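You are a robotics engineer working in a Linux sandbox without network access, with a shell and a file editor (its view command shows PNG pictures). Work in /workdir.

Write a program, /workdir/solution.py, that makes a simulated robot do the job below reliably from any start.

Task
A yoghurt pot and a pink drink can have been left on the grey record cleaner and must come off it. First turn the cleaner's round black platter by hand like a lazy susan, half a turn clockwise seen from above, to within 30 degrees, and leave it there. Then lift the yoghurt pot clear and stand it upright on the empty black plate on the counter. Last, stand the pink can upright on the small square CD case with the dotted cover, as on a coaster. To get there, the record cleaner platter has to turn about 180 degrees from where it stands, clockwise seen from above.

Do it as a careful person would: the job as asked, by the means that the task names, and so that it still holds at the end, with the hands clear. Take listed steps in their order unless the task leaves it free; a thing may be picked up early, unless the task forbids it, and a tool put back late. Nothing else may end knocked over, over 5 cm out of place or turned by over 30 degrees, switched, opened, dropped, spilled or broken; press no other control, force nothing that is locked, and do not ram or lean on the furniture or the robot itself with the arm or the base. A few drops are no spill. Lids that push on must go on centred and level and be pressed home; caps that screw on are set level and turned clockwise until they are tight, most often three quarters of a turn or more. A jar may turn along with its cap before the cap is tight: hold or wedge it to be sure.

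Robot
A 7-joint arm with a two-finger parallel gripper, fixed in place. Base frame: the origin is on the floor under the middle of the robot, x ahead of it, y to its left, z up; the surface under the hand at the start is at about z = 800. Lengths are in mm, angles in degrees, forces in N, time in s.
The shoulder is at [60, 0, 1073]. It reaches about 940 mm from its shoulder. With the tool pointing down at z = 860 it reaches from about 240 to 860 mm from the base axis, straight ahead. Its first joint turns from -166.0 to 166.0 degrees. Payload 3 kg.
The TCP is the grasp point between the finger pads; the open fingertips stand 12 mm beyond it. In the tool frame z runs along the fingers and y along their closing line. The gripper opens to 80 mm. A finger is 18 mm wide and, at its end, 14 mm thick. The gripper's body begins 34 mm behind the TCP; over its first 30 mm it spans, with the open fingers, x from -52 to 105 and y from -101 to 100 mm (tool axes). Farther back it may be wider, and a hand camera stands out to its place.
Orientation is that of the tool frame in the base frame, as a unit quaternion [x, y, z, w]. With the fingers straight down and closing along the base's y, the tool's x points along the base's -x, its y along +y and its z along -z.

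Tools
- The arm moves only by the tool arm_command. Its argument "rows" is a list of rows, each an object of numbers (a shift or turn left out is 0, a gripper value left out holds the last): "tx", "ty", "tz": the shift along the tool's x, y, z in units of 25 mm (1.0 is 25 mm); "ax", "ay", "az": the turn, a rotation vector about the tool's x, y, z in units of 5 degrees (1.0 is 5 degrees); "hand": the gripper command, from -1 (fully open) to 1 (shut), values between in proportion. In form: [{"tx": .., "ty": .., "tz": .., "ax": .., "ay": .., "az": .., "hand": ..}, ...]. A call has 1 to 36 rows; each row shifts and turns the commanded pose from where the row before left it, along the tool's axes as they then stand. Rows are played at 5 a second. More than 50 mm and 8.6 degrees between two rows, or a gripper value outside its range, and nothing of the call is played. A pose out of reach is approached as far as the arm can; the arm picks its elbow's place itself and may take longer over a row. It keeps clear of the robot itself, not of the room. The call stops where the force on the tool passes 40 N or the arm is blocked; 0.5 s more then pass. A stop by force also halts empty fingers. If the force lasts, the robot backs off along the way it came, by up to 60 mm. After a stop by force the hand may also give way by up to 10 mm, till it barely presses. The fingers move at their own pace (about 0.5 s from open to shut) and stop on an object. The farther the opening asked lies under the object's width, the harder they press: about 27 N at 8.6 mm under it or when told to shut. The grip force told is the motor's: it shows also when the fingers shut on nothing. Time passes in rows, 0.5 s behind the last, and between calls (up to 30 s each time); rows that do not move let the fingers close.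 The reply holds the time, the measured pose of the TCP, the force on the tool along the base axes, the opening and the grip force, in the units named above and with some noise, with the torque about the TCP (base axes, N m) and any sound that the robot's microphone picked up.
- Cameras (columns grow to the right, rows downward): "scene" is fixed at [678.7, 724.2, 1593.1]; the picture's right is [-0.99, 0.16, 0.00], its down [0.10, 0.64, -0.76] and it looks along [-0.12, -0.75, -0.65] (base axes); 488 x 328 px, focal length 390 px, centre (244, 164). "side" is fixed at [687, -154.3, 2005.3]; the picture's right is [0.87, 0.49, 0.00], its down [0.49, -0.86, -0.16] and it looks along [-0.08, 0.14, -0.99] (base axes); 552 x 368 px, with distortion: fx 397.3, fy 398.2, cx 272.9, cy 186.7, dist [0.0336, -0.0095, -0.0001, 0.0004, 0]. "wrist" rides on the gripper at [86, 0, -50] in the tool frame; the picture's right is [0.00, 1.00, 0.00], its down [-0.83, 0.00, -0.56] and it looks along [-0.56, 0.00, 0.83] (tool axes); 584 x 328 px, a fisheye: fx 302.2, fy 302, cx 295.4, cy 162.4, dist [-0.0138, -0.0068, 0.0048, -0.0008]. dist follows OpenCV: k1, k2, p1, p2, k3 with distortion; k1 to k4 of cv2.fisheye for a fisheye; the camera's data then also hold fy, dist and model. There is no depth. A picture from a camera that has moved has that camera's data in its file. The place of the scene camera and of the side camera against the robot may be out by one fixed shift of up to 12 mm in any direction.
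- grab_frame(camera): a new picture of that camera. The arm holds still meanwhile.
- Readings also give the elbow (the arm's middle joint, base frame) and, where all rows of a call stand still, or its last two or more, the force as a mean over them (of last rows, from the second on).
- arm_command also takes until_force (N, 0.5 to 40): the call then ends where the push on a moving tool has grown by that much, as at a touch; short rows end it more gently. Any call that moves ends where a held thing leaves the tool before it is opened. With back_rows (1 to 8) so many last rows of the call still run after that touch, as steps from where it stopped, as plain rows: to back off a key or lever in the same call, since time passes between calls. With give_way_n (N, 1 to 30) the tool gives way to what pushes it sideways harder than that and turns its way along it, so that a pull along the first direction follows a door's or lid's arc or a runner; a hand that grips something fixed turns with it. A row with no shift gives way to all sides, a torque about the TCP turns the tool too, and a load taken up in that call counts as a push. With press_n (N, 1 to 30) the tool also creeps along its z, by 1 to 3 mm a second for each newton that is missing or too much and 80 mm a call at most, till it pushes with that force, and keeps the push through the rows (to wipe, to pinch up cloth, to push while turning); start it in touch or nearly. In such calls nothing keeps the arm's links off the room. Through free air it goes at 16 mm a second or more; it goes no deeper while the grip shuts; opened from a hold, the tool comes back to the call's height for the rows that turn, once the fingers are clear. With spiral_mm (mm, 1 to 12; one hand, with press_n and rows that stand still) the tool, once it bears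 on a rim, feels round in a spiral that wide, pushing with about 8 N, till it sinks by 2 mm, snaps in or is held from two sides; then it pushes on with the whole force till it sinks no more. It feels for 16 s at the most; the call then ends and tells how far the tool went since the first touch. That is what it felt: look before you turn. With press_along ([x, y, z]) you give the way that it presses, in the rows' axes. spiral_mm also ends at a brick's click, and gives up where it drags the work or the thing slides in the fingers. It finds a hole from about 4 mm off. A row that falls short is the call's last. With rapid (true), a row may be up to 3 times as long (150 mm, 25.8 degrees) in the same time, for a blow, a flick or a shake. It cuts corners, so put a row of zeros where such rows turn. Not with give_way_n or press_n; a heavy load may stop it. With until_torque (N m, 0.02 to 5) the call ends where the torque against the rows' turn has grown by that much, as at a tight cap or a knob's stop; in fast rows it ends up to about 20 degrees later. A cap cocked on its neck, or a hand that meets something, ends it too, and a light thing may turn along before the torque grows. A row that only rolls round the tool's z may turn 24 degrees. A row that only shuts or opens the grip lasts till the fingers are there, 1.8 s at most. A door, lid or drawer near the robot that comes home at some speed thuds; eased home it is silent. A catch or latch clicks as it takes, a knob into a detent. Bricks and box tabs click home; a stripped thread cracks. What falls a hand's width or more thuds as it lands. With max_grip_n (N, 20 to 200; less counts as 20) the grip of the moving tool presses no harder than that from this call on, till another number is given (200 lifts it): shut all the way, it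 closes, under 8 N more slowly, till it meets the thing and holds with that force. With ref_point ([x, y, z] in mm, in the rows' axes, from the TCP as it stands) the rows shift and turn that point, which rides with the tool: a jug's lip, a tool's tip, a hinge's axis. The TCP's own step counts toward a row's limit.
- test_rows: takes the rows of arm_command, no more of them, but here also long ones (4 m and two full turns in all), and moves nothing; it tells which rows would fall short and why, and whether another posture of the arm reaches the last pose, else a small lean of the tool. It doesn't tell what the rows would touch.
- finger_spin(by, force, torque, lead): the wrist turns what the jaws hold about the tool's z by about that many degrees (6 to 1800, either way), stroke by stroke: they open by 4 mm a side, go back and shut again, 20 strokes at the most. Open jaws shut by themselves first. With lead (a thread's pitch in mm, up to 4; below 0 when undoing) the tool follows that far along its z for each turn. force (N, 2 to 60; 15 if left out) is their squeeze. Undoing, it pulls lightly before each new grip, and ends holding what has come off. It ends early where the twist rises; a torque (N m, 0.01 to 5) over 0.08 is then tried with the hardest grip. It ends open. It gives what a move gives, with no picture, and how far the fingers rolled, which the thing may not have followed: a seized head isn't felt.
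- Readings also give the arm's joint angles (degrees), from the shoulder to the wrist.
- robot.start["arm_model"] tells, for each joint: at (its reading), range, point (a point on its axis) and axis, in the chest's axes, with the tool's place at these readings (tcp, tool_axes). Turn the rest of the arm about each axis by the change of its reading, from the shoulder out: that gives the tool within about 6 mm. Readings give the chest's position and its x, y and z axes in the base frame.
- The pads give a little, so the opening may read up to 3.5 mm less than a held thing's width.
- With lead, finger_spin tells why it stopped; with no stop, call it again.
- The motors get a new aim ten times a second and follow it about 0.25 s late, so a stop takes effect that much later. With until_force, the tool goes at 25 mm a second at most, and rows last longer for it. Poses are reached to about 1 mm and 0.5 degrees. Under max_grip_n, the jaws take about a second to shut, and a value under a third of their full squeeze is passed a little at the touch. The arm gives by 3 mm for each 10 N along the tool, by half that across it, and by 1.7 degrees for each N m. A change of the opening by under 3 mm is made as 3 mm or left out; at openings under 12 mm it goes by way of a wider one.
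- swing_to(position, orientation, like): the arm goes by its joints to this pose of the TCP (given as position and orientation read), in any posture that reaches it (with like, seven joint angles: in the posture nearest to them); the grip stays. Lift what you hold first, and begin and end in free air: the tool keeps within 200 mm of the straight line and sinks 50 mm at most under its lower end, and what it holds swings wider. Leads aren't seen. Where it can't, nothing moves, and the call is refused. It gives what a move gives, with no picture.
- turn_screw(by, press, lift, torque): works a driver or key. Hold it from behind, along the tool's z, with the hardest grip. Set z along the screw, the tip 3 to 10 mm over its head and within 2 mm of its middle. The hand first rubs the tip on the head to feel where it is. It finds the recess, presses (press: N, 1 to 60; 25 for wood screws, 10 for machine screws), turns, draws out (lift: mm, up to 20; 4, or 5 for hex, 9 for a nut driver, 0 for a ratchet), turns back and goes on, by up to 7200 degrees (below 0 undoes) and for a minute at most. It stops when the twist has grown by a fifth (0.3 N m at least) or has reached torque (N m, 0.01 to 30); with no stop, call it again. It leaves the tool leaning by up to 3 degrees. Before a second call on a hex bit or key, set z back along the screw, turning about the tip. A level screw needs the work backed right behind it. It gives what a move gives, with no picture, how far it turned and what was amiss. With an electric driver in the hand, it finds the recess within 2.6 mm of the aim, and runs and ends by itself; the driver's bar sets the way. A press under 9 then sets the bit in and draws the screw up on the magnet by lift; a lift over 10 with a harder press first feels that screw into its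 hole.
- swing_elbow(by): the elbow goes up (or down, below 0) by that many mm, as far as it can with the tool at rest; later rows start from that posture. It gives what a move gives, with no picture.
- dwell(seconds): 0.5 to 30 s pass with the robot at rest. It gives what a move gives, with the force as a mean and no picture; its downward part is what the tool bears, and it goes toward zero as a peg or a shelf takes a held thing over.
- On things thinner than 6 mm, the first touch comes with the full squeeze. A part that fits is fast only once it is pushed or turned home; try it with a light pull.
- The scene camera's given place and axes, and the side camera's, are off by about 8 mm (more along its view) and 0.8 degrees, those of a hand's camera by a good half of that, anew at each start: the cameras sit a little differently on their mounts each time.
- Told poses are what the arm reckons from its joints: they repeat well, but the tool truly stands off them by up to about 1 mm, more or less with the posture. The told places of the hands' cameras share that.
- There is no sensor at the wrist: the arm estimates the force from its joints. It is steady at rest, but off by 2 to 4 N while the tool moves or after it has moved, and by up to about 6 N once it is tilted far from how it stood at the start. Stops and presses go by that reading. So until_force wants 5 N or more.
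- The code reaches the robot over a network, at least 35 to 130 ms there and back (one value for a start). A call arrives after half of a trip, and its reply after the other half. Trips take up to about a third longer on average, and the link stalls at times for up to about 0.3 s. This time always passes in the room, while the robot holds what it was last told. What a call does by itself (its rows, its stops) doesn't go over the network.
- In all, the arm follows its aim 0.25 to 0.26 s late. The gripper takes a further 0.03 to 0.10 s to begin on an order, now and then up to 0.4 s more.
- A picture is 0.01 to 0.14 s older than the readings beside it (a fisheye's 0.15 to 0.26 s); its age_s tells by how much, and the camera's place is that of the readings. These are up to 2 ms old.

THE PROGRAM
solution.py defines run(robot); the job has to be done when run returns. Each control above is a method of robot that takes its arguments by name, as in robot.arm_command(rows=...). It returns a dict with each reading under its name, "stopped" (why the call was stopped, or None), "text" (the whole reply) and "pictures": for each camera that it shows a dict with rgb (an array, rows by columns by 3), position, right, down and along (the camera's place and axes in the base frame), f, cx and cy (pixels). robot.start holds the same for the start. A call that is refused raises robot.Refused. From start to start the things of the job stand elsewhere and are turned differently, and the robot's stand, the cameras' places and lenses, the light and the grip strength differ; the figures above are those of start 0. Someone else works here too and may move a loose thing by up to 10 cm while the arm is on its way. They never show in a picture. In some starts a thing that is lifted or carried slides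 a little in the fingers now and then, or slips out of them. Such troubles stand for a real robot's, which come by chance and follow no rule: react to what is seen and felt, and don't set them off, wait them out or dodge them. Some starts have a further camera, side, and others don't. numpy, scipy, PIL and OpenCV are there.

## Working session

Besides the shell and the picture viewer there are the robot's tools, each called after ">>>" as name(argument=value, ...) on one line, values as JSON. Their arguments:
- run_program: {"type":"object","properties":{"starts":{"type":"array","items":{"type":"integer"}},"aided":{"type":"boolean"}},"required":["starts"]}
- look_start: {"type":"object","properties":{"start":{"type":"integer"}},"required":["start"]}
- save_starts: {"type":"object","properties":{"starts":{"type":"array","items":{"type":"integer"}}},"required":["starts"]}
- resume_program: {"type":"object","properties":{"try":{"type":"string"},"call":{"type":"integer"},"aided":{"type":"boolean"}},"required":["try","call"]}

Start 0 reads:
time: 0.0
position: [496.7, 143.8, 1260.7]
orientation: [0.0, 1.0, 0.0, 0.0]
force: [0.0, 0.0, 0.0]
wrist_torque: [0.0, 0.0, 0.0]
grip_width: 80.0
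grip_force: 0.1
joint angles: [14.8, -17.3, 2.9, 109.4, 0.8, 87.9, 17.5]
elbow: [44.0, -0.0, 1399.2]
chest position: [0.1, -0.1, 1073.0]
chest axes: [[1.0, 0.0, 0.0], [0.0, 1.0, 0.0], [0.0, 0.0, 1.0]]
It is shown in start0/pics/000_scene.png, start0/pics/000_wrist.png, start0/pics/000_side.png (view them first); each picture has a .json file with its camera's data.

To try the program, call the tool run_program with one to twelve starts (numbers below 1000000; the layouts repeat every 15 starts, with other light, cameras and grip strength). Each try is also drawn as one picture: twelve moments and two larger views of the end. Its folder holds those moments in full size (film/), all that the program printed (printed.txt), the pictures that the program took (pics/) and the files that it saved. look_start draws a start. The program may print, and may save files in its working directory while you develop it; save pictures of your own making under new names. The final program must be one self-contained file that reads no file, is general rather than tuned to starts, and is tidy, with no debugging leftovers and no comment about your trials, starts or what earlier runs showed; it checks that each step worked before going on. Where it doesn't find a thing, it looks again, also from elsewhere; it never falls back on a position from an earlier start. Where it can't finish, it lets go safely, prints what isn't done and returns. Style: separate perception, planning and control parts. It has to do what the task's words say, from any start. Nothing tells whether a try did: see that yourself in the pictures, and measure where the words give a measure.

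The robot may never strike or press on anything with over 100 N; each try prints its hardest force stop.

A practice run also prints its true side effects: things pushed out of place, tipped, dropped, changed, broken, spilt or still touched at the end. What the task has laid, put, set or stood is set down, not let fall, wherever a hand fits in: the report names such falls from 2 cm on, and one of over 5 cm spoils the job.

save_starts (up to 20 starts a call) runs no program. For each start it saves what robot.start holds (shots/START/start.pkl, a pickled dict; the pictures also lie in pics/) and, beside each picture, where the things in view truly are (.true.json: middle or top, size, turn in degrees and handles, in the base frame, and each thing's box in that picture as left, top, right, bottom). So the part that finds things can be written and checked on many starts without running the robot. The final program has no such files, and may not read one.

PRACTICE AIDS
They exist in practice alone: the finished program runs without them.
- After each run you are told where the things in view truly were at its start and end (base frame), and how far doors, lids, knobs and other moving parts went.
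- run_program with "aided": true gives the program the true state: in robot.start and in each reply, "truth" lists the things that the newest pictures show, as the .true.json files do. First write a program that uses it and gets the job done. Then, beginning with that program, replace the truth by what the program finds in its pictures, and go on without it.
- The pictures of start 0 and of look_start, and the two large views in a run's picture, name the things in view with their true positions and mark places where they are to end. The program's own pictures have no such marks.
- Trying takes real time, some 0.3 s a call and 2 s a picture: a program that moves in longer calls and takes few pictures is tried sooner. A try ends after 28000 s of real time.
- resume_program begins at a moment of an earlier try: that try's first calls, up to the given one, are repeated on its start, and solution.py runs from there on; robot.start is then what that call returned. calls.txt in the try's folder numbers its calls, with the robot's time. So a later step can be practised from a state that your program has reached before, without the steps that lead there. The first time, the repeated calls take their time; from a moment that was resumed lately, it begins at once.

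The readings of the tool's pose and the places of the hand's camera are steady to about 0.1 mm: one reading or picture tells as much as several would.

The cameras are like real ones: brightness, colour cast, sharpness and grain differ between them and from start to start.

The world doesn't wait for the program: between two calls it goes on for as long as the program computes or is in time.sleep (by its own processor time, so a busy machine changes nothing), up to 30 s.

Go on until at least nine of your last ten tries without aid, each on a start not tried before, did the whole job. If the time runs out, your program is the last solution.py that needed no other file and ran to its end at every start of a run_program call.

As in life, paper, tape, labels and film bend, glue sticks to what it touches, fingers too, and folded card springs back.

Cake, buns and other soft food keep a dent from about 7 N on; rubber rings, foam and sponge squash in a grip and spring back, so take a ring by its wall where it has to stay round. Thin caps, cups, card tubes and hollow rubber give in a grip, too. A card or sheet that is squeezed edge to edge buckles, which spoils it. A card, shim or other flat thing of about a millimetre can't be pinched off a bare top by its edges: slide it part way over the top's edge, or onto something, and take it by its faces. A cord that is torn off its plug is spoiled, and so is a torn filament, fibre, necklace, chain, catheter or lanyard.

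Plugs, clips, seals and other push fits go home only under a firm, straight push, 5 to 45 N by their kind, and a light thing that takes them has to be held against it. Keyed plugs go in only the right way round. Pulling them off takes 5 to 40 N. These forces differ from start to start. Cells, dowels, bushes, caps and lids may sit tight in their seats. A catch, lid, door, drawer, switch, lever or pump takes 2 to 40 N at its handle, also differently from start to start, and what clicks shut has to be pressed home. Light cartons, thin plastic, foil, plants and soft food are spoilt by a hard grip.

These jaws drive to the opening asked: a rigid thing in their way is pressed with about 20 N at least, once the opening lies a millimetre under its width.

```bash
cd /workdir; ls -laR . | head -50; cat start0/pics/*.json; nproc; python3 -V; free -g
```

```text
.:
total 16
drwxr-xr-x  4 agent agent 4096 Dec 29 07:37 .
drwxr-xr-x 22 root  root  4096 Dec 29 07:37 ..
drwxr-xr-x  2 agent agent 4096 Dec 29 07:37 pics
drwxr-xr-x  3 agent agent 4096 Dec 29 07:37 start0

./pics:
total 8
drwxr-xr-x 2 agent agent 4096 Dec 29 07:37 .
drwxr-xr-x 4 agent agent 4096 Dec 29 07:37 ..

./start0:
total 12
drwxr-xr-x 3 agent agent 4096 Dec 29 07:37 .
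drwxr-xr-x 4 agent agent 4096 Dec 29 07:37 ..
drwxr-xr-x 2 agent agent 4096 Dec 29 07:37 pics

./start0/pics:
total 852
drwxr-xr-x 2 agent agent   4096 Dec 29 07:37 .
drwxr-xr-x 3 agent agent   4096 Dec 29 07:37 ..
-rw-r--r-- 1 agent agent    196 Jan  1  1970 000_scene.json
-rw-r--r-- 1 agent agent 250565 Jan  1  1970 000_scene.png
-rw-r--r-- 1 agent agent    274 Jan  1  1970 000_side.json
-rw-r--r-- 1 agent agent 320219 Jan  1  1970 000_side.png
-rw-r--r-- 1 agent agent    268 Jan  1  1970 000_wrist.json
-rw-r--r-- 1 agent agent 271535 Jan  1  1970 000_wrist.png
{"position": [678.7, 724.2, 1593.1], "right": [-0.9872, 0.1595, 0.0], "down": [0.1038, 0.6426, -0.7591], "along": [-0.1211, -0.7494, -0.6509], "f": 390.0, "cx": 244.0, "cy": 164.0, "age_s": 0.099}{"position": [687.0, -154.3, 2005.3], "right": [0.8692, 0.4944, 0.0], "down": [0.4882, -0.8583, -0.1583], "along": [-0.0783, 0.1376, -0.9874], "f": 397.3, "cx": 272.9, "cy": 186.7, "fy": 398.2, "dist": [0.0336, -0.0095, -0.0001, 0.0004, 0], "model": "radial", "age_s": 0.08}{"position": [410.3, 144.3, 1311.7], "right": [0.0001, 1.0, 0.0013], "down": [0.8265, -0.0008, 0.563], "along": [0.563, 0.001, -0.8265], "f": 302.2, "cx": 295.4, "cy": 162.4, "fy": 302.0, "dist": [-0.0138, -0.0068, 0.0048, -0.0008], "model": "fisheye", "age_s": 0.196}2
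Python 3.13.15
               total        used        free      shared  buff/cache   available
Mem:               3           0           3           0           0           3
Swap:              0           0           0
```

View /workdir/start0/pics/000_scene.png

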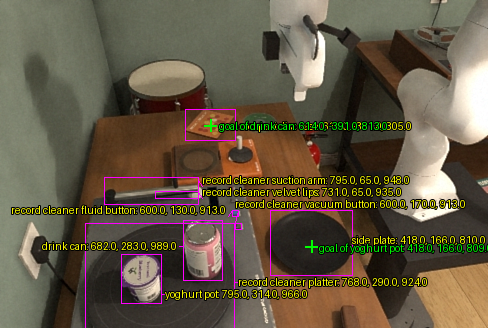

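View /workdir/start0/pics/000_wrist.png

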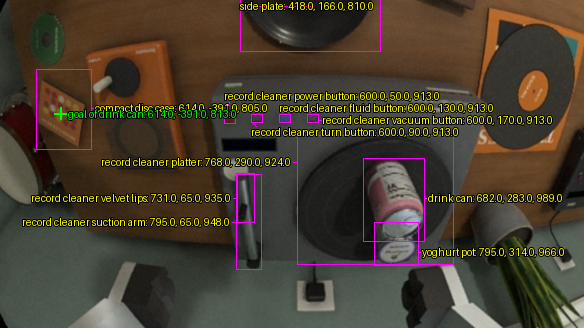

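View /workdir/start0/pics/000_side.png

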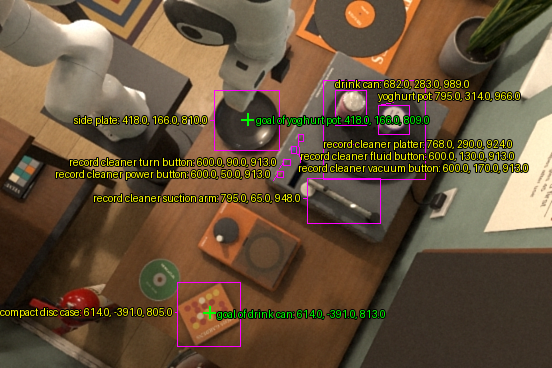

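>>> save_starts(starts=[0,1,2,3,4,5,6,7,8,9,10,11,12,13,14,15,16,17,18,19])

```text
shots/0: start.pkl, pics/000_scene.true.json, pics/000_wrist.true.json, pics/000_side.true.json
shots/1: start.pkl, pics/000_scene.true.json, pics/000_wrist.true.json, pics/000_side.true.json
shots/2: start.pkl, pics/000_scene.true.json, pics/000_wrist.true.json, pics/000_side.true.json
shots/3: start.pkl, pics/000_scene.true.json, pics/000_wrist.true.json, pics/000_side.true.json
shots/4: start.pkl, pics/000_scene.true.json, pics/000_wrist.true.json, pics/000_side.true.json
shots/5: start.pkl, pics/000_scene.true.json, pics/000_wrist.true.json, pics/000_side.true.json
shots/6: start.pkl, pics/000_scene.true.json, pics/000_wrist.true.json, pics/000_side.true.json
shots/7: start.pkl, pics/000_scene.true.json, pics/000_wrist.true.json, pics/000_side.true.json
shots/8: start.pkl, pics/000_scene.true.json, pics/000_wrist.true.json, pics/000_side.true.json
shots/9: start.pkl, pics/000_scene.true.json, pics/000_wrist.true.json, pics/000_side.true.json
shots/10: start.pkl, pics/000_scene.true.json, pics/000_wrist.true.json, pics/000_side.true.json
shots/11: start.pkl, pics/000_scene.true.json, pics/000_wrist.true.json, pics/000_side.true.json
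shots/12: start.pkl, pics/000_scene.true.json, pics/000_wrist.true.json, pics/000_side.true.json
shots/13: start.pkl, pics/000_scene.true.json, pics/000_wrist.true.json, pics/000_side.true.json
shots/14: start.pkl, pics/000_scene.true.json, pics/000_wrist.true.json, pics/000_side.true.json
shots/15: start.pkl, pics/000_scene.true.json, pics/000_wrist.true.json, pics/000_side.true.json
shots/16: start.pkl, pics/000_scene.true.json, pics/000_wrist.true.json, pics/000_side.true.json
shots/17: start.pkl, pics/000_scene.true.json, pics/000_wrist.true.json, pics/000_side.true.json
shots/18: start.pkl, pics/000_scene.true.json, pics/000_wrist.true.json, pics/000_side.true.json
shots/19: start.pkl, pics/000_scene.true.json, pics/000_wrist.true.json, pics/000_side.true.json
```

```bash
cd /workdir; ls shots/0 shots/0/pics; cat shots/0/pics/000_side.true.json; echo; python3 -c "
import pickle
d=pickle.load(open('shots/0/start.pkl','rb'))
for k,v in d.items():
    if k=='pictures':
        for c,p in v.items(): print(c,{a:(b if a!='rgb' else b.shape) for a,b in p.items()})
    else: print(k,v)
"; pip list 2>/dev/null
```

```text
shots/0:
pics
start.pkl

shots/0/pics:
000_scene.json
000_scene.png
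000_scene.true.json
000_side.json
000_side.png
000_side.true.json
000_wrist.json
000_wrist.png
000_wrist.true.json
{"time_s": 0.0, "things": [{"name": "record cleaner platter", "centre": [768.0, 290.0, 924.0], "moves": "turns", "axis": [0.0, 0.0, -1.0], "pivot": [768.0, 290.0, 932.0], "now": -0.0, "shut_open": [0.0, 360.0], "box": [323, 80, 425, 179]}, {"name": "yoghurt pot", "centre": [795.0, 314.0, 966.0], "size": [68.0, 68.0, 67.0], "yaw": 90.0, "tilt": 0, "foot_top_z": [932.0, 999.0], "box": [378, 105, 409, 134]}, {"name": "side plate", "centre": [418.0, 166.0, 810.0], "size": [200.0, 197.0, 20.0], "yaw": -175.0, "tilt": 0, "foot_top_z": [800.0, 820.0], "box": [214, 90, 279, 150]}, {"name": "drink can", "centre": [682.0, 283.0, 989.0], "size": [66.0, 66.0, 115.0], "yaw": 21.0, "tilt": 0, "foot_top_z": [932.0, 1047.0], "box": [335, 90, 366, 125]}, {"name": "compact disc case", "centre": [614.0, -391.0, 805.0], "size": [142.0, 125.0, 10.0], "yaw": -122.0, "tilt": 0, "foot_top_z": [800.0, 810.0], "box": [177, 282, 240, 346]}, {"name": "record cleaner fluid button", "centre": [600.0, 130.0, 913.0], "handles": [[600.0, 130.0, 916.0]], "moves": "slides", "axis": [0.0, 0.0, -1.0], "now": -0.0, "shut_open": [0.0, 2.0], "box": [291, 146, 296, 153]}, {"name": "record cleaner vacuum button", "centre": [600.0, 170.0, 913.0], "handles": [[600.0, 170.0, 916.0]], "moves": "slides", "axis": [0.0, 0.0, -1.0], "now": -0.0, "shut_open": [0.0, 2.0], "box": [298, 134, 303, 141]}, {"name": "record cleaner turn button", "centre": [600.0, 90.0, 913.0], "handles": [[600.0, 90.0, 916.0]], "moves": "slides", "axis": [0.0, 0.0, -1.0], "now": -0.0, "shut_open": [0.0, 2.0], "box": [283, 159, 290, 165]}, {"name": "record cleaner power button", "centre": [600.0, 50.0, 913.0], "handles": [[600.0, 50.0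, 916.0]], "moves": "slides", "axis": [0.0, 0.0, -1.0], "now": -0.0, "shut_open": [0.0, 2.0], "box": [277, 171, 283, 177]}, {"name": "record cleaner velvet lips", "centre": [731.0, 65.0, 935.0], "moves": "slides", "axis": [0.0, 0.0, 1.0], "now": -0.0, "shut_open": [0.0, 4.0]}, {"name": "record cleaner suction arm", "centre": [795.0, 65.0, 948.0], "handles": [[730.0, 65.0, 973.0]], "moves": "turns", "axis": [0.0, 0.0, -1.0], "pivot": [880.0, 65.0, 940.0], "now": 0.0, "shut_open": [0.0, 50.0], "box": [307, 178, 380, 223]}]}
stopped None
text time: 0.0
position: [496.7, 143.8, 1260.7]
orientation: [0.0, 1.0, 0.0, 0.0]
force: [0.0, 0.0, 0.0]
wrist_torque: [0.0, 0.0, 0.0]
grip_width: 80.0
grip_force: 0.1
joint angles: [14.8, -17.3, 2.9, 109.4, 0.8, 87.9, 17.5]
elbow: [44.0, -0.0, 1399.2]
chest position: [0.1, -0.1, 1073.0]
chest axes: [[1.0, 0.0, 0.0], [0.0, 1.0, 0.0], [0.0, 0.0, 1.0]]
time 0.0
position [496.7, 143.8, 1260.7]
orientation [0.0, 1.0, 0.0, 0.0]
force [0.0, 0.0, 0.0]
wrist_torque [0.0, 0.0, 0.0]
grip_width 80.0
grip_force 0.1
joint angles [14.8, -17.3, 2.9, 109.4, 0.8, 87.9, 17.5]
elbow [44.0, -0.0, 1399.2]
chest position [0.1, -0.1, 1073.0]
chest axes [[1.0, 0.0, 0.0], [0.0, 1.0, 0.0], [0.0, 0.0, 1.0]]
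scene {'position': array([ 678.7,  724.2, 1593.1]), 'right': array([-0.9872,  0.1595,  0.    ]), 'down': array([ 0.1038,  0.6426, -0.7591]), 'along': array([-0.1211, -0.7494, -0.6509]), 'f': 390.0, 'cx': 244.0, 'cy': 164.0, 'age_s': 0.099, 'rgb': (328, 488, 3)}
wrist {'position': array([ 410.3,  144.3, 1311.7]), 'right': array([1.0e-04, 1.0e+00, 1.3e-03]), 'down': array([ 8.265e-01, -8.000e-04,  5.630e-01]), 'along': array([ 0.563 ,  0.001 , -0.8265]), 'f': 302.2, 'cx': 295.4, 'cy': 162.4, 'fy': 302.0, 'dist': array([-0.0138, -0.0068,  0.0048, -0.0008]), 'model': 'fisheye', 'age_s': 0.196, 'rgb': (328, 584, 3)}
side {'position': array([ 687. , -154.3, 2005.3]), 'right': array([0.8692, 0.4944, 0.    ]), 'down': array([ 0.4882, -0.8583, -0.1583]), 'along': array([-0.0783,  0.1376, -0.9874]), 'f': 397.3, 'cx': 272.9, 'cy': 186.7, 'fy': 398.2, 'dist': array([ 0.0336, -0.0095, -0.0001,  0.0004,  0.    ]), 'model': 'radial', 'age_s': 0.08, 'rgb': (368, 552, 3)}
arm_model {'at': [14.75, -17.31, 2.92, 109.4, 0.84, 87.87, 17.54], 'range': [[-164.0, 164.0], [-99.0, 99.0], [-164.0, 164.0], [6.0, 174.0], [-164.0, 164.0], [-33.0, 179.0], [-209.0, 119.0]], 'point': [[60.0, 0.0, 0.0], [60.0, 0.0, 0.0], [-30.9, -23.9, 301.7], [44.1, 0.2, 326.2], [412.6, 117.7, 394.5], [412.6, 117.7, 394.5], [496.5, 144.2, 287.5]], 'axis': [[0.0, 0.0, 1.0], [-0.2547, 0.967, 0.0], [-0.2877, -0.0758, 0.9547], [-0.3014, 0.9534, -0.0152], [0.953, 0.3007, -0.0369], [-0.3009, 0.9537, -0.0004], [0.0004, -0.0003, -1.0]], 'slides': [False, False, False, False, False, False, False], 'tcp': [496.6, 144.1, 187.5], 'tool_axes': [[-1.0, 0.0005, -0.0004], [0.0005, 1.0, -0.0003], [0.0004, -0.0003, -1.0]]}
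```

```bash
cd /workdir; python3 -c "
import pickle,json,glob
import numpy as np
for s in range(20):
    d=pickle.load(open(f'shots/{s}/start.pkl','rb'))
    print('==',s,d['position'],d['orientation'],d['joint angles'],d['chest position'],{c:(p['rgb'].shape,np.round(p['position']).tolist(),p['f'],p.get('model')) for c,p in d['pictures'].items()})
    T={}
    for f in glob.glob(f'shots/{s}/pics/*.true.json'):
        for t in json.load(open(f))['things']: T[t['name']]=t
    for n,t in sorted(T.items()):
        if 'button' in n and 'power' not in n: continue
        if 'lips' in n: continue
        print('   ',n,t['centre'],t.get('size'),t.get('yaw'),t.get('foot_top_z'),t.get('pivot'))
"; python3 -c "import cv2,scipy,numpy;print(cv2.__version__,scipy.__version__,numpy.__version__)"; python3 -c "import matplotlib; print(matplotlib.__version__)"; python3 -c "import torch"; python3 -c "import sklearn"; which gcc g++
```

```text
== 0 [496.7, 143.8, 1260.7] [0.0, 1.0, 0.0, 0.0] [14.8, -17.3, 2.9, 109.4, 0.8, 87.9, 17.5] [0.1, -0.1, 1073.0] {'scene': ((328, 488, 3), [679.0, 724.0, 1593.0], 390.0, None), 'wrist': ((328, 584, 3), [410.0, 144.0, 1312.0], 302.2, 'fisheye'), 'side': ((368, 552, 3), [687.0, -154.0, 2005.0], 397.3, 'radial')}
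    compact disc case [614.0, -391.0, 805.0] [142.0, 125.0, 10.0] -122.0 [800.0, 810.0] None
    drink can [682.0, 283.0, 989.0] [66.0, 66.0, 115.0] 21.0 [932.0, 1047.0] None
    record cleaner platter [768.0, 290.0, 924.0] None None None [768.0, 290.0, 932.0]
    record cleaner power button [600.0, 50.0, 913.0] None None None None
    record cleaner suction arm [795.0, 65.0, 948.0] None None None [880.0, 65.0, 940.0]
    side plate [418.0, 166.0, 810.0] [200.0, 197.0, 20.0] -175.0 [800.0, 820.0] None
    yoghurt pot [795.0, 314.0, 966.0] [68.0, 68.0, 67.0] 90.0 [932.0, 999.0] None
== 1 [369.1, 347.0, 1202.6] [0.0, 1.0, -0.001, 0.0] [46.2, -17.4, 1.8, 118.0, 0.5, 79.5, 47.9] [-0.0, -0.2, 1073.0] {'scene': ((328, 488, 3), [791.0, 720.0, 1560.0], 382.8, None), 'wrist': ((328, 584, 3), [283.0, 347.0, 1254.0], 302.2, 'fisheye'), 'side': ((368, 552, 3), [-545.0, 1019.0, 1857.0], 497.4, 'radial')}
    compact disc case [812.0, -301.0, 805.0] [142.0, 125.0, 10.0] -164.0 [800.0, 810.0] None
    drink can [675.0, 325.0, 989.0] [66.0, 66.0, 115.0] -96.0 [932.0, 1047.0] None
    record cleaner platter [718.0, 290.0, 924.0] None None None [718.0, 290.0, 932.0]
    side plate [371.0, 55.0, 810.0] [200.0, 197.0, 20.0] 87.0 [800.0, 820.0] None
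    velvet record brush [350.0, 400.0, 816.0] [100.0, 32.0, 32.0] 80.0 [800.0, 832.0] None
    yoghurt pot [778.0, 342.0, 966.0] [68.0, 68.0, 67.0] -160.0 [932.0, 999.0] None
== 2 [409.1, 260.7, 1256.9] [0.0, 1.0, 0.0, 0.0] [31.9, -21.6, 3.9, 113.9, 1.4, 87.6, 35.4] [-0.1, -0.1, 1073.1] {'scene': ((328, 488, 3), [-363.0, 524.0, 1537.0], 425.6, None), 'wrist': ((328, 584, 3), [323.0, 261.0, 1308.0], 302.2, 'fisheye'), 'side': ((368, 552, 3), [460.0, 390.0, 2028.0], 336.4, 'radial')}
    compact disc case [853.0, 256.0, 805.0] [142.0, 125.0, 10.0] 73.0 [800.0, 810.0] None
    disc polisher crank [536.0, 231.0, 850.0] None None None [532.0, 235.0, 845.0]
    drink can [325.0, 635.0, 989.0] [66.0, 66.0, 115.0] 102.0 [932.0, 1047.0] None
    record cleaner platter [373.0, 713.0, 924.0] None None None [373.0, 713.0, 932.0]
    record cleaner power button [424.0, 424.0, 913.0] None None None None
    side plate [251.0, 340.0, 810.0] [200.0, 197.0, 20.0] 43.0 [800.0, 820.0] None
    yoghurt pot [412.0, 728.0, 966.0] [68.0, 68.0, 67.0] -28.0 [932.0, 999.0] None
== 3 [-29.8, 396.5, 1262.0] [0.0, 1.0, 0.0, 0.0] [72.1, -29.3, 22.5, 117.1, 10.8, 90.3, 92.1] [-0.0, -0.1, 1073.0] {'scene': ((328, 488, 3), [956.0, -146.0, 1664.0], 280.2, None), 'wrist': ((328, 584, 3), [-116.0, 397.0, 1313.0], 302.2, 'fisheye'), 'side': ((368, 552, 3), [297.0, 467.0, 1989.0], 432.9, 'radial')}
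    compact disc case [742.0, 170.0, 805.0] [142.0, 125.0, 10.0] -61.0 [800.0, 810.0] None
    drink can [286.0, 800.0, 989.0] [66.0, 66.0, 115.0] 121.0 [932.0, 1047.0] None
    record cleaner platter [373.0, 783.0, 924.0] None None None [373.0, 783.0, 932.0]
    side plate [312.0, 391.0, 810.0] [200.0, 197.0, 20.0] -132.0 [800.0, 820.0] None
    yoghurt pot [398.0, 855.0, 966.0] [68.0, 68.0, 67.0] 168.0 [932.0, 999.0] None
== 4 [238.4, 506.3, 1194.0] [0.002, 1.0, 0.0, 0.0] [70.1, -4.8, 0.4, 106.0, 0.1, 78.7, 70.7] [-0.0, 0.0, 1073.0] {'scene': ((328, 488, 3), [18.0, 892.0, 1697.0], 334.3, None), 'wrist': ((328, 584, 3), [152.0, 506.0, 1245.0], 302.2, 'fisheye'), 'side': ((368, 552, 3), [578.0, 280.0, 2008.0], 325.7, 'radial')}
    compact disc case [902.0, 258.0, 805.0] [142.0, 125.0, 10.0] 148.0 [800.0, 810.0] None
    drink can [265.0, 634.0, 989.0] [66.0, 66.0, 115.0] -162.0 [932.0, 1047.0] None
    record cleaner [361.0, 629.0, 867.0] [440.0, 370.0, 134.0] -45.0 [800.0, 934.0] None
    record cleaner platter [338.0, 677.0, 924.0] None None None [338.0, 677.0, 932.0]
    record cleaner power button [389.0, 389.0, 913.0] None None None None
    record cleaner suction arm [516.0, 537.0, 948.0] None None None [576.0, 597.0, 940.0]
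    side plate [175.0, 333.0, 810.0] [200.0, 197.0, 20.0] 114.0 [800.0, 820.0] None
    velvet record brush [0.0, 495.0, 816.0] [100.0, 32.0, 32.0] 125.0 [800.0, 832.0] None
    yoghurt pot [347.0, 777.0, 966.0] [68.0, 68.0, 67.0] 122.0 [932.0, 999.0] None
== 5 [388.7, -325.8, 1223.9] [0.0, 1.0, 0.0, 0.001] [-0.8, -22.6, -36.0, 114.7, -13.1, 84.1, -33.3] [0.1, 0.3, 1072.9] {'scene': ((328, 488, 3), [766.0, 442.0, 1769.0], 292.2, None), 'wrist': ((328, 584, 3), [303.0, -326.0, 1275.0], 302.2, 'fisheye'), 'side': ((368, 552, 3), [300.0, 14.0, 1950.0], 337.7, 'radial')}
    compact disc case [760.0, -428.0, 805.0] [142.0, 125.0, 10.0] 167.0 [800.0, 810.0] None
    disc [440.0, -430.0, 801.0] [120.0, 120.0, 1.0] -16.0 [800.0, 801.0] None
    disc polisher crank [542.0, -215.0, 850.0] None None None [542.0, -210.0, 845.0]
    drink can [721.0, 298.0, 989.0] [66.0, 66.0, 115.0] -1.0 [932.0, 1047.0] None
    record cleaner platter [768.0, 240.0, 924.0] None None None [768.0, 240.0, 932.0]
    side plate [395.0, 31.0, 810.0] [200.0, 197.0, 20.0] -100.0 [800.0, 820.0] None
    yoghurt pot [819.0, 233.0, 966.0] [68.0, 68.0, 67.0] 70.0 [932.0, 999.0] None
== 6 [442.3, 320.1, 1196.5] [0.0, 1.0, 0.0, 0.001] [39.0, -11.6, 0.9, 113.1, 0.2, 78.4, 39.8] [0.1, 0.1, 1072.8] {'scene': ((328, 488, 3), [-108.0, 981.0, 2043.0], 450.6, None), 'wrist': ((328, 584, 3), [356.0, 320.0, 1248.0], 302.2, 'fisheye'), 'side': ((368, 552, 3), [216.0, 390.0, 1989.0], 370.6, 'radial')}
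    compact disc case [881.0, 304.0, 805.0] [142.0, 125.0, 10.0] 44.0 [800.0, 810.0] None
    disc polisher [552.0, 255.0, 820.0] [170.0, 260.0, 40.0] -45.0 [800.0, 840.0] None
    disc polisher crank [500.0, 196.0, 850.0] None None None [496.0, 199.0, 845.0]
    disc polisher lid [586.0, 289.0, 842.0] None None None [635.0, 338.0, 844.0]
    drink can [264.0, 628.0, 989.0] [66.0, 66.0, 115.0] -144.0 [932.0, 1047.0] None
    record cleaner platter [338.0, 677.0, 924.0] None None None [338.0, 677.0, 932.0]
    record cleaner power button [389.0, 389.0, 913.0] None None None None
    record cleaner suction arm [516.0, 537.0, 948.0] None None None [576.0, 598.0, 940.0]
    side plate [226.0, 274.0, 810.0] [200.0, 197.0, 20.0] -133.0 [800.0, 820.0] None
    yoghurt pot [346.0, 718.0, 966.0] [68.0, 68.0, 67.0] 60.0 [932.0, 999.0] None
== 7 [471.0, 285.8, 1193.2] [0.0, 1.0, 0.0, 0.0] [34.3, -11.1, 0.5, 113.1, 0.1, 78.1, 34.7] [0.0, 0.1, 1073.2] {'scene': ((328, 488, 3), [-319.0, 317.0, 1666.0], 350.0, None), 'wrist': ((328, 584, 3), [385.0, 286.0, 1244.0], 302.2, 'fisheye'), 'side': ((368, 552, 3), [489.0, 522.0, 1993.0], 318.9, 'radial')}
    compact disc case [884.0, 387.0, 805.0] [142.0, 125.0, 10.0] -153.0 [800.0, 810.0] None
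    disc polisher [552.0, 325.0, 820.0] [170.0, 260.0, 40.0] -45.0 [800.0, 840.0] None
    disc polisher crank [500.0, 266.0, 850.0] None None None [496.0, 270.0, 845.0]
    disc polisher lid [586.0, 360.0, 842.0] None None None [635.0, 409.0, 844.0]
    drink can [253.0, 733.0, 989.0] [66.0, 66.0, 115.0] -59.0 [932.0, 1047.0] None
    record cleaner platter [338.0, 748.0, 924.0] None None None [338.0, 748.0, 932.0]
    record cleaner power button [389.0, 460.0, 913.0] None None None None
    record cleaner suction arm [516.0, 608.0, 948.0] None None None [576.0, 668.0, 940.0]
    side plate [165.0, 375.0, 810.0] [200.0, 197.0, 20.0] 44.0 [800.0, 820.0] None
    yoghurt pot [377.0, 800.0, 966.0] [68.0, 68.0, 67.0] -96.0 [932.0, 999.0] None
== 8 [412.6, 255.0, 1203.3] [0.0, 1.0, 0.0, 0.0] [33.7, -22.6, 1.8, 122.7, 0.7, 79.9, 35.3] [0.1, -0.2, 1073.0] {'scene': ((328, 488, 3), [-194.0, 544.0, 1733.0], 367.7, None), 'wrist': ((328, 584, 3), [326.0, 255.0, 1255.0], 302.2, 'fisheye'), 'side': ((368, 552, 3), [11.0, 16.0, 2213.0], 497.4, 'radial')}
    compact disc case [769.0, 266.0, 805.0] [142.0, 125.0, 10.0] -94.0 [800.0, 810.0] None
    disc polisher [552.0, 325.0, 820.0] [170.0, 260.0, 40.0] -45.0 [800.0, 840.0] None
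    disc polisher crank [500.0, 266.0, 850.0] None None None [496.0, 270.0, 845.0]
    disc polisher lid [586.0, 360.0, 842.0] None None None [635.0, 409.0, 844.0]
    drink can [261.0, 770.0, 989.0] [66.0, 66.0, 115.0] -42.0 [932.0, 1047.0] None
    record cleaner platter [338.0, 748.0, 924.0] None None None [338.0, 748.0, 932.0]
    record cleaner power button [389.0, 460.0, 913.0] None None None None
    record cleaner suction arm [516.0, 608.0, 948.0] None None None [576.0, 668.0, 940.0]
    side plate [175.0, 402.0, 810.0] [200.0, 197.0, 20.0] 125.0 [800.0, 820.0] None
    yoghurt pot [383.0, 785.0, 966.0] [68.0, 68.0, 67.0] -50.0 [932.0, 999.0] None
== 9 [400.1, 91.6, 1246.0] [0.0, 1.0, 0.0, 0.0] [6.8, -36.6, 5.8, 127.2, 3.4, 89.3, 11.4] [0.1, -0.3, 1072.9] {'scene': ((328, 488, 3), [44.0, 1295.0, 1878.0], 450.6, None), 'wrist': ((328, 584, 3), [314.0, 92.0, 1298.0], 302.2, 'fisheye'), 'side': ((368, 552, 3), [263.0, 787.0, 2302.0], 451.4, 'radial')}
    compact disc case [816.0, 225.0, 805.0] [142.0, 125.0, 10.0] 100.0 [800.0, 810.0] None
    disc polisher crank [500.0, 266.0, 850.0] None None None [496.0, 270.0, 845.0]
    drink can [288.0, 672.0, 989.0] [66.0, 66.0, 115.0] 155.0 [932.0, 1047.0] None
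    record cleaner platter [338.0, 748.0, 924.0] None None None [338.0, 748.0, 932.0]
    side plate [158.0, 411.0, 810.0] [200.0, 197.0, 20.0] 111.0 [800.0, 820.0] None
    yoghurt pot [378.0, 745.0, 966.0] [68.0, 68.0, 67.0] 58.0 [932.0, 999.0] None
== 10 [420.0, 242.7, 1256.6] [0.0, 1.0, 0.0, 0.0] [28.7, -21.9, 4.2, 114.2, 1.6, 87.7, 32.5] [0.1, -0.2, 1072.9] {'scene': ((328, 488, 3), [30.0, 807.0, 1719.0], 386.6, None), 'wrist': ((328, 584, 3), [334.0, 243.0, 1308.0], 302.2, 'fisheye'), 'side': ((368, 552, 3), [241.0, 104.0, 1920.0], 391.9, 'radial')}
    compact disc case [852.0, 317.0, 805.0] [142.0, 125.0, 10.0] -44.0 [800.0, 810.0] None
    disc polisher crank [536.0, 231.0, 850.0] None None None [532.0, 235.0, 845.0]
    drink can [307.0, 682.0, 989.0] [66.0, 66.0, 115.0] -42.0 [932.0, 1047.0] None
    record cleaner platter [373.0, 713.0, 924.0] None None None [373.0, 713.0, 932.0]
    record cleaner power button [424.0, 424.0, 913.0] None None None None
    side plate [252.0, 334.0, 810.0] [200.0, 197.0, 20.0] -127.0 [800.0, 820.0] None
    yoghurt pot [444.0, 745.0, 966.0] [68.0, 68.0, 67.0] -28.0 [932.0, 999.0] None
== 11 [391.5, 251.7, 1227.9] [0.0, 1.0, 0.0, 0.0] [32.9, -25.7, 3.4, 121.7, 1.5, 84.0, 35.8] [-0.1, -0.1, 1072.8] {'scene': ((328, 488, 3), [795.0, -353.0, 1673.0], 323.8, None), 'wrist': ((328, 584, 3), [306.0, 252.0, 1279.0], 302.2, 'fisheye'), 'side': ((368, 552, 3), [497.0, -86.0, 2306.0], 497.4, 'radial')}
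    compact disc case [878.0, 255.0, 805.0] [142.0, 125.0, 10.0] 43.0 [800.0, 810.0] None
    disc polisher crank [536.0, 231.0, 850.0] None None None [532.0, 235.0, 845.0]
    drink can [345.0, 665.0, 989.0] [66.0, 66.0, 115.0] -150.0 [932.0, 1047.0] None
    record cleaner platter [373.0, 713.0, 924.0] None None None [373.0, 713.0, 932.0]
    record cleaner power button [424.0, 424.0, 913.0] None None None None
    side plate [246.0, 304.0, 810.0] [200.0, 197.0, 20.0] -131.0 [800.0, 820.0] None
    yoghurt pot [398.0, 767.0, 966.0] [68.0, 68.0, 67.0] -17.0 [932.0, 999.0] None
== 12 [400.3, 90.5, 1161.7] [-0.001, 1.0, 0.0, 0.0] [12.1, -37.8, 2.2, 140.6, 1.4, 77.2, 13.5] [0.0, -0.2, 1073.2] {'scene': ((328, 488, 3), [-148.0, 282.0, 1805.0], 378.6, None), 'wrist': ((328, 584, 3), [314.0, 90.0, 1213.0], 302.2, 'fisheye'), 'side': ((368, 552, 3), [697.0, 317.0, 1942.0], 349.1, 'radial')}
    compact disc case [738.0, 228.0, 805.0] [142.0, 125.0, 10.0] -13.0 [800.0, 810.0] None
    disc [580.0, 42.0, 801.0] [120.0, 120.0, 1.0] 29.0 [800.0, 801.0] None
    disc polisher [552.0, 325.0, 820.0] [170.0, 260.0, 40.0] -45.0 [800.0, 840.0] None
    disc polisher crank [500.0, 266.0, 850.0] None None None [496.0, 270.0, 845.0]
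    drink can [271.0, 736.0, 989.0] [66.0, 66.0, 115.0] -52.0 [932.0, 1047.0] None
    record cleaner platter [338.0, 748.0, 924.0] None None None [338.0, 748.0, 932.0]
    record cleaner power button [389.0, 460.0, 913.0] None None None None
    side plate [228.0, 346.0, 810.0] [200.0, 197.0, 20.0] 139.0 [800.0, 820.0] None
    yoghurt pot [418.0, 807.0, 966.0] [68.0, 68.0, 67.0] 119.0 [932.0, 999.0] None
== 13 [248.2, 291.0, 1239.3] [0.001, 1.0, 0.0, 0.001] [51.1, -37.7, 4.2, 129.1, 2.5, 88.5, 54.4] [-0.1, -0.2, 1073.2] {'scene': ((328, 488, 3), [-174.0, 544.0, 1694.0], 413.1, None), 'wrist': ((328, 584, 3), [162.0, 292.0, 1290.0], 302.2, 'fisheye'), 'side': ((368, 552, 3), [411.0, 518.0, 2320.0], 441.2, 'radial')}
    compact disc case [916.0, 195.0, 805.0] [142.0, 125.0, 10.0] -37.0 [800.0, 810.0] None
    drink can [400.0, 563.0, 989.0] [66.0, 66.0, 115.0] -48.0 [932.0, 1047.0] None
    record cleaner platter [409.0, 607.0, 924.0] None None None [409.0, 607.0, 932.0]
    record cleaner power button [460.0, 318.0, 913.0] None None None None
    side plate [361.0, 163.0, 810.0] [200.0, 197.0, 20.0] 45.0 [800.0, 820.0] None
    yoghurt pot [372.0, 689.0, 966.0] [68.0, 68.0, 67.0] 111.0 [932.0, 999.0] None
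== 14 [415.9, 82.4, 1203.6] [0.001, 1.0, 0.0, 0.0] [8.7, -35.1, 3.3, 132.6, 1.9, 82.5, 11.2] [0.0, 0.1, 1073.0] {'scene': ((328, 488, 3), [-439.0, 430.0, 1518.0], 409.7, None), 'wrist': ((328, 584, 3), [330.0, 83.0, 1255.0], 302.2, 'fisheye'), 'side': ((368, 552, 3), [506.0, 542.0, 1992.0], 309.5, 'radial')}
    compact disc case [805.0, 225.0, 805.0] [142.0, 125.0, 10.0] -141.0 [800.0, 810.0] None
    disc [580.0, 42.0, 801.0] [120.0, 120.0, 1.0] 29.0 [800.0, 801.0] None
    disc polisher crank [500.0, 266.0, 850.0] None None None [496.0, 270.0, 845.0]
    drink can [326.0, 689.0, 989.0] [66.0, 66.0, 115.0] -42.0 [932.0, 1047.0] None
    record cleaner platter [338.0, 748.0, 924.0] None None None [338.0, 748.0, 932.0]
    side plate [187.0, 363.0, 810.0] [200.0, 197.0, 20.0] -142.0 [800.0, 820.0] None
    yoghurt pot [403.0, 768.0, 966.0] [68.0, 68.0, 67.0] -68.0 [932.0, 999.0] None
== 15 [398.5, -139.2, 1199.1] [0.0, 1.0, -0.001, -0.001] [-17.4, -35.1, -3.7, 133.2, -2.2, 81.9, -20.1] [0.0, 0.2, 1072.9] {'scene': ((328, 488, 3), [669.0, 769.0, 1524.0], 411.1, None), 'wrist': ((328, 584, 3), [312.0, -139.0, 1250.0], 302.2, 'fisheye'), 'side': ((368, 552, 3), [669.0, -117.0, 2011.0], 396.7, 'radial')}
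    compact disc case [614.0, -391.0, 805.0] [142.0, 125.0, 10.0] -122.0 [800.0, 810.0] None
    disc polisher [620.0, -160.0, 820.0] [170.0, 260.0, 40.0] -90.0 [800.0, 840.0] None
    disc polisher crank [542.0, -165.0, 850.0] None None None [542.0, -160.0, 845.0]
    disc polisher lid [669.0, -160.0, 842.0] None None None [738.0, -160.0, 844.0]
    drink can [682.0, 283.0, 989.0] [66.0, 66.0, 115.0] 21.0 [932.0, 1047.0] None
    record cleaner platter [768.0, 290.0, 924.0] None None None [768.0, 290.0, 932.0]
    record cleaner power button [600.0, 50.0, 913.0] None None None None
    side plate [418.0, 166.0, 810.0] [200.0, 197.0, 20.0] -175.0 [800.0, 820.0] None
    yoghurt pot [795.0, 314.0, 966.0] [68.0, 68.0, 67.0] 90.0 [932.0, 999.0] None
== 16 [383.8, 334.6, 1154.9] [0.0, 1.0, 0.0, 0.0] [44.6, -17.0, 1.1, 124.6, 0.3, 72.4, 45.6] [0.0, -0.2, 1073.3] {'scene': ((328, 488, 3), [72.0, -644.0, 1541.0], 388.2, None), 'wrist': ((328, 584, 3), [298.0, 335.0, 1206.0], 302.2, 'fisheye'), 'side': ((368, 552, 3), [527.0, 184.0, 1950.0], 291.8, 'radial')}
    compact disc case [812.0, -301.0, 805.0] [142.0, 125.0, 10.0] -164.0 [800.0, 810.0] None
    drink can [675.0, 325.0, 989.0] [66.0, 66.0, 115.0] -96.0 [932.0, 1047.0] None
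    record cleaner [700.0, 240.0, 867.0] [440.0, 370.0, 134.0] -90.0 [800.0, 934.0] None
    record cleaner platter [718.0, 290.0, 924.0] None None None [718.0, 290.0, 932.0]
    record cleaner power button [550.0, 50.0, 913.0] None None None None
    side plate [371.0, 55.0, 810.0] [200.0, 197.0, 20.0] 87.0 [800.0, 820.0] None
    velvet record brush [350.0, 400.0, 816.0] [100.0, 32.0, 32.0] 80.0 [800.0, 832.0] None
    yoghurt pot [778.0, 342.0, 966.0] [68.0, 68.0, 67.0] -160.0 [932.0, 999.0] None
== 17 [72.3, 437.6, 1252.1] [0.0, 1.0, 0.0, 0.0] [62.8, -23.0, 20.3, 114.2, 7.8, 87.6, 81.2] [0.0, 0.1, 1073.0] {'scene': ((328, 488, 3), [840.0, -427.0, 2111.0], 409.2, None), 'wrist': ((328, 584, 3), [-14.0, 438.0, 1304.0], 302.2, 'fisheye'), 'side': ((368, 552, 3), [105.0, -8.0, 2303.0], 493.9, 'radial')}
    compact disc case [853.0, 256.0, 805.0] [142.0, 125.0, 10.0] 73.0 [800.0, 810.0] None
    drink can [325.0, 635.0, 989.0] [66.0, 66.0, 115.0] 102.0 [932.0, 1047.0] None
    record cleaner platter [374.0, 713.0, 924.0] None None None [374.0, 713.0, 932.0]
    side plate [251.0, 340.0, 810.0] [200.0, 197.0, 20.0] 43.0 [800.0, 820.0] None
    velvet record brush [35.0, 530.0, 816.0] [100.0, 32.0, 32.0] 125.0 [800.0, 832.0] None
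    yoghurt pot [412.0, 728.0, 966.0] [68.0, 68.0, 67.0] -28.0 [932.0, 999.0] None
== 18 [124.7, 373.5, 1204.8] [0.0, 1.0, 0.0, 0.0] [76.3, -32.6, 3.0, 130.6, 1.6, 82.1, 78.6] [0.2, -0.0, 1073.0] {'scene': ((328, 488, 3), [772.0, -292.0, 1644.0], 285.3, None), 'wrist': ((328, 584, 3), [38.0, 374.0, 1256.0], 302.2, 'fisheye'), 'side': ((368, 552, 3), [541.0, 340.0, 1998.0], 303.2, 'radial')}
    compact disc case [742.0, 170.0, 805.0] [142.0, 125.0, 10.0] -62.0 [800.0, 810.0] None
    drink can [286.0, 800.0, 989.0] [66.0, 66.0, 115.0] 121.0 [932.0, 1047.0] None
    record cleaner platter [374.0, 783.0, 924.0] None None None [374.0, 783.0, 932.0]
    record cleaner power button [424.0, 495.0, 913.0] None None None None
    side plate [312.0, 391.0, 810.0] [200.0, 197.0, 20.0] -132.0 [800.0, 820.0] None
    yoghurt pot [398.0, 855.0, 966.0] [68.0, 68.0, 67.0] 168.0 [932.0, 999.0] None
== 19 [44.5, 520.9, 1225.2] [0.0, 1.0, 0.0, 0.0] [68.2, -7.8, 21.7, 104.2, 2.9, 83.1, 89.4] [-0.1, 0.0, 1073.0] {'scene': ((328, 488, 3), [1107.0, -50.0, 1658.0], 270.9, None), 'wrist': ((328, 584, 3), [-42.0, 521.0, 1276.0], 302.2, 'fisheye'), 'side': ((368, 552, 3), [569.0, 102.0, 1992.0], 327.7, 'radial')}
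    compact disc case [902.0, 258.0, 805.0] [142.0, 125.0, 10.0] 148.0 [800.0, 810.0] None
    drink can [265.0, 634.0, 989.0] [66.0, 66.0, 115.0] -162.0 [932.0, 1047.0] None
    record cleaner platter [338.0, 677.0, 924.0] None None None [338.0, 677.0, 932.0]
    side plate [175.0, 333.0, 810.0] [200.0, 197.0, 20.0] 114.0 [800.0, 820.0] None
    velvet record brush [0.0, 495.0, 816.0] [100.0, 32.0, 32.0] 125.0 [800.0, 832.0] None
    yoghurt pot [347.0, 777.0, 966.0] [68.0, 68.0, 67.0] 122.0 [932.0, 999.0] None
4.12.0 1.16.1 2.3.5Traceback (most recent call last):
  File "<string>", line 1, in <module>
    import matplotlib; print(matplotlib.__version__)
    ^^^^^^^^^^^^^^^^^
ModuleNotFoundError: No module named 'matplotlib'
Traceback (most recent call last):
  File "<string>", line 1, in <module>
    import torch
ModuleNotFoundError: No module named 'torch'
Traceback (most recent call last):
  File "<string>", line 1, in <module>
    import sklearn
ModuleNotFoundError: No module named 'sklearn'
which: no gcc in (/usr/local/sbin:/usr/local/bin:/usr/sbin:/usr/bin:/sbin:/bin)
which: no g++ in (/usr/local/sbin:/usr/local/bin:/usr/sbin:/usr/bin:/sbin:/bin)
```

```bash
cd /workdir; mkdir -p v; cat > mont.py <<'E'
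import sys,cv2,numpy as np
def mont(files,out,cols=3,w=584,h=368,scale=1):
    ims=[]
    for f in files:
        im=cv2.imread(f) if isinstance(f,str) else f
        c=np.zeros((h,w,3),np.uint8)
        if im is not None:
            k=min(w/im.shape[1],h/im.shape[0])
            im=cv2.resize(im,None,fx=k,fy=k,interpolation=cv2.INTER_CUBIC)
            c[:im.shape[0],:im.shape[1]]=im[:h,:w]
        if isinstance(f,str): cv2.putText(c,f[-28:],(3,12),0,0.4,(0,255,255),1)
        ims.append(c)
    while len(ims)%cols: ims.append(np.zeros((h,w,3),np.uint8))
    cv2.imwrite(out,np.vstack([np.hstack(ims[i:i+cols]) for i in range(0,len(ims),cols)]))
E
python3 -c "
from mont import *
for k in range(5):
    mont([f'shots/{s}/pics/000_{c}.png' for s in range(4*k,4*k+4) for c in ('scene','wrist','side')],f'v/m{k}.png')
"
```

```text
(no output)
```

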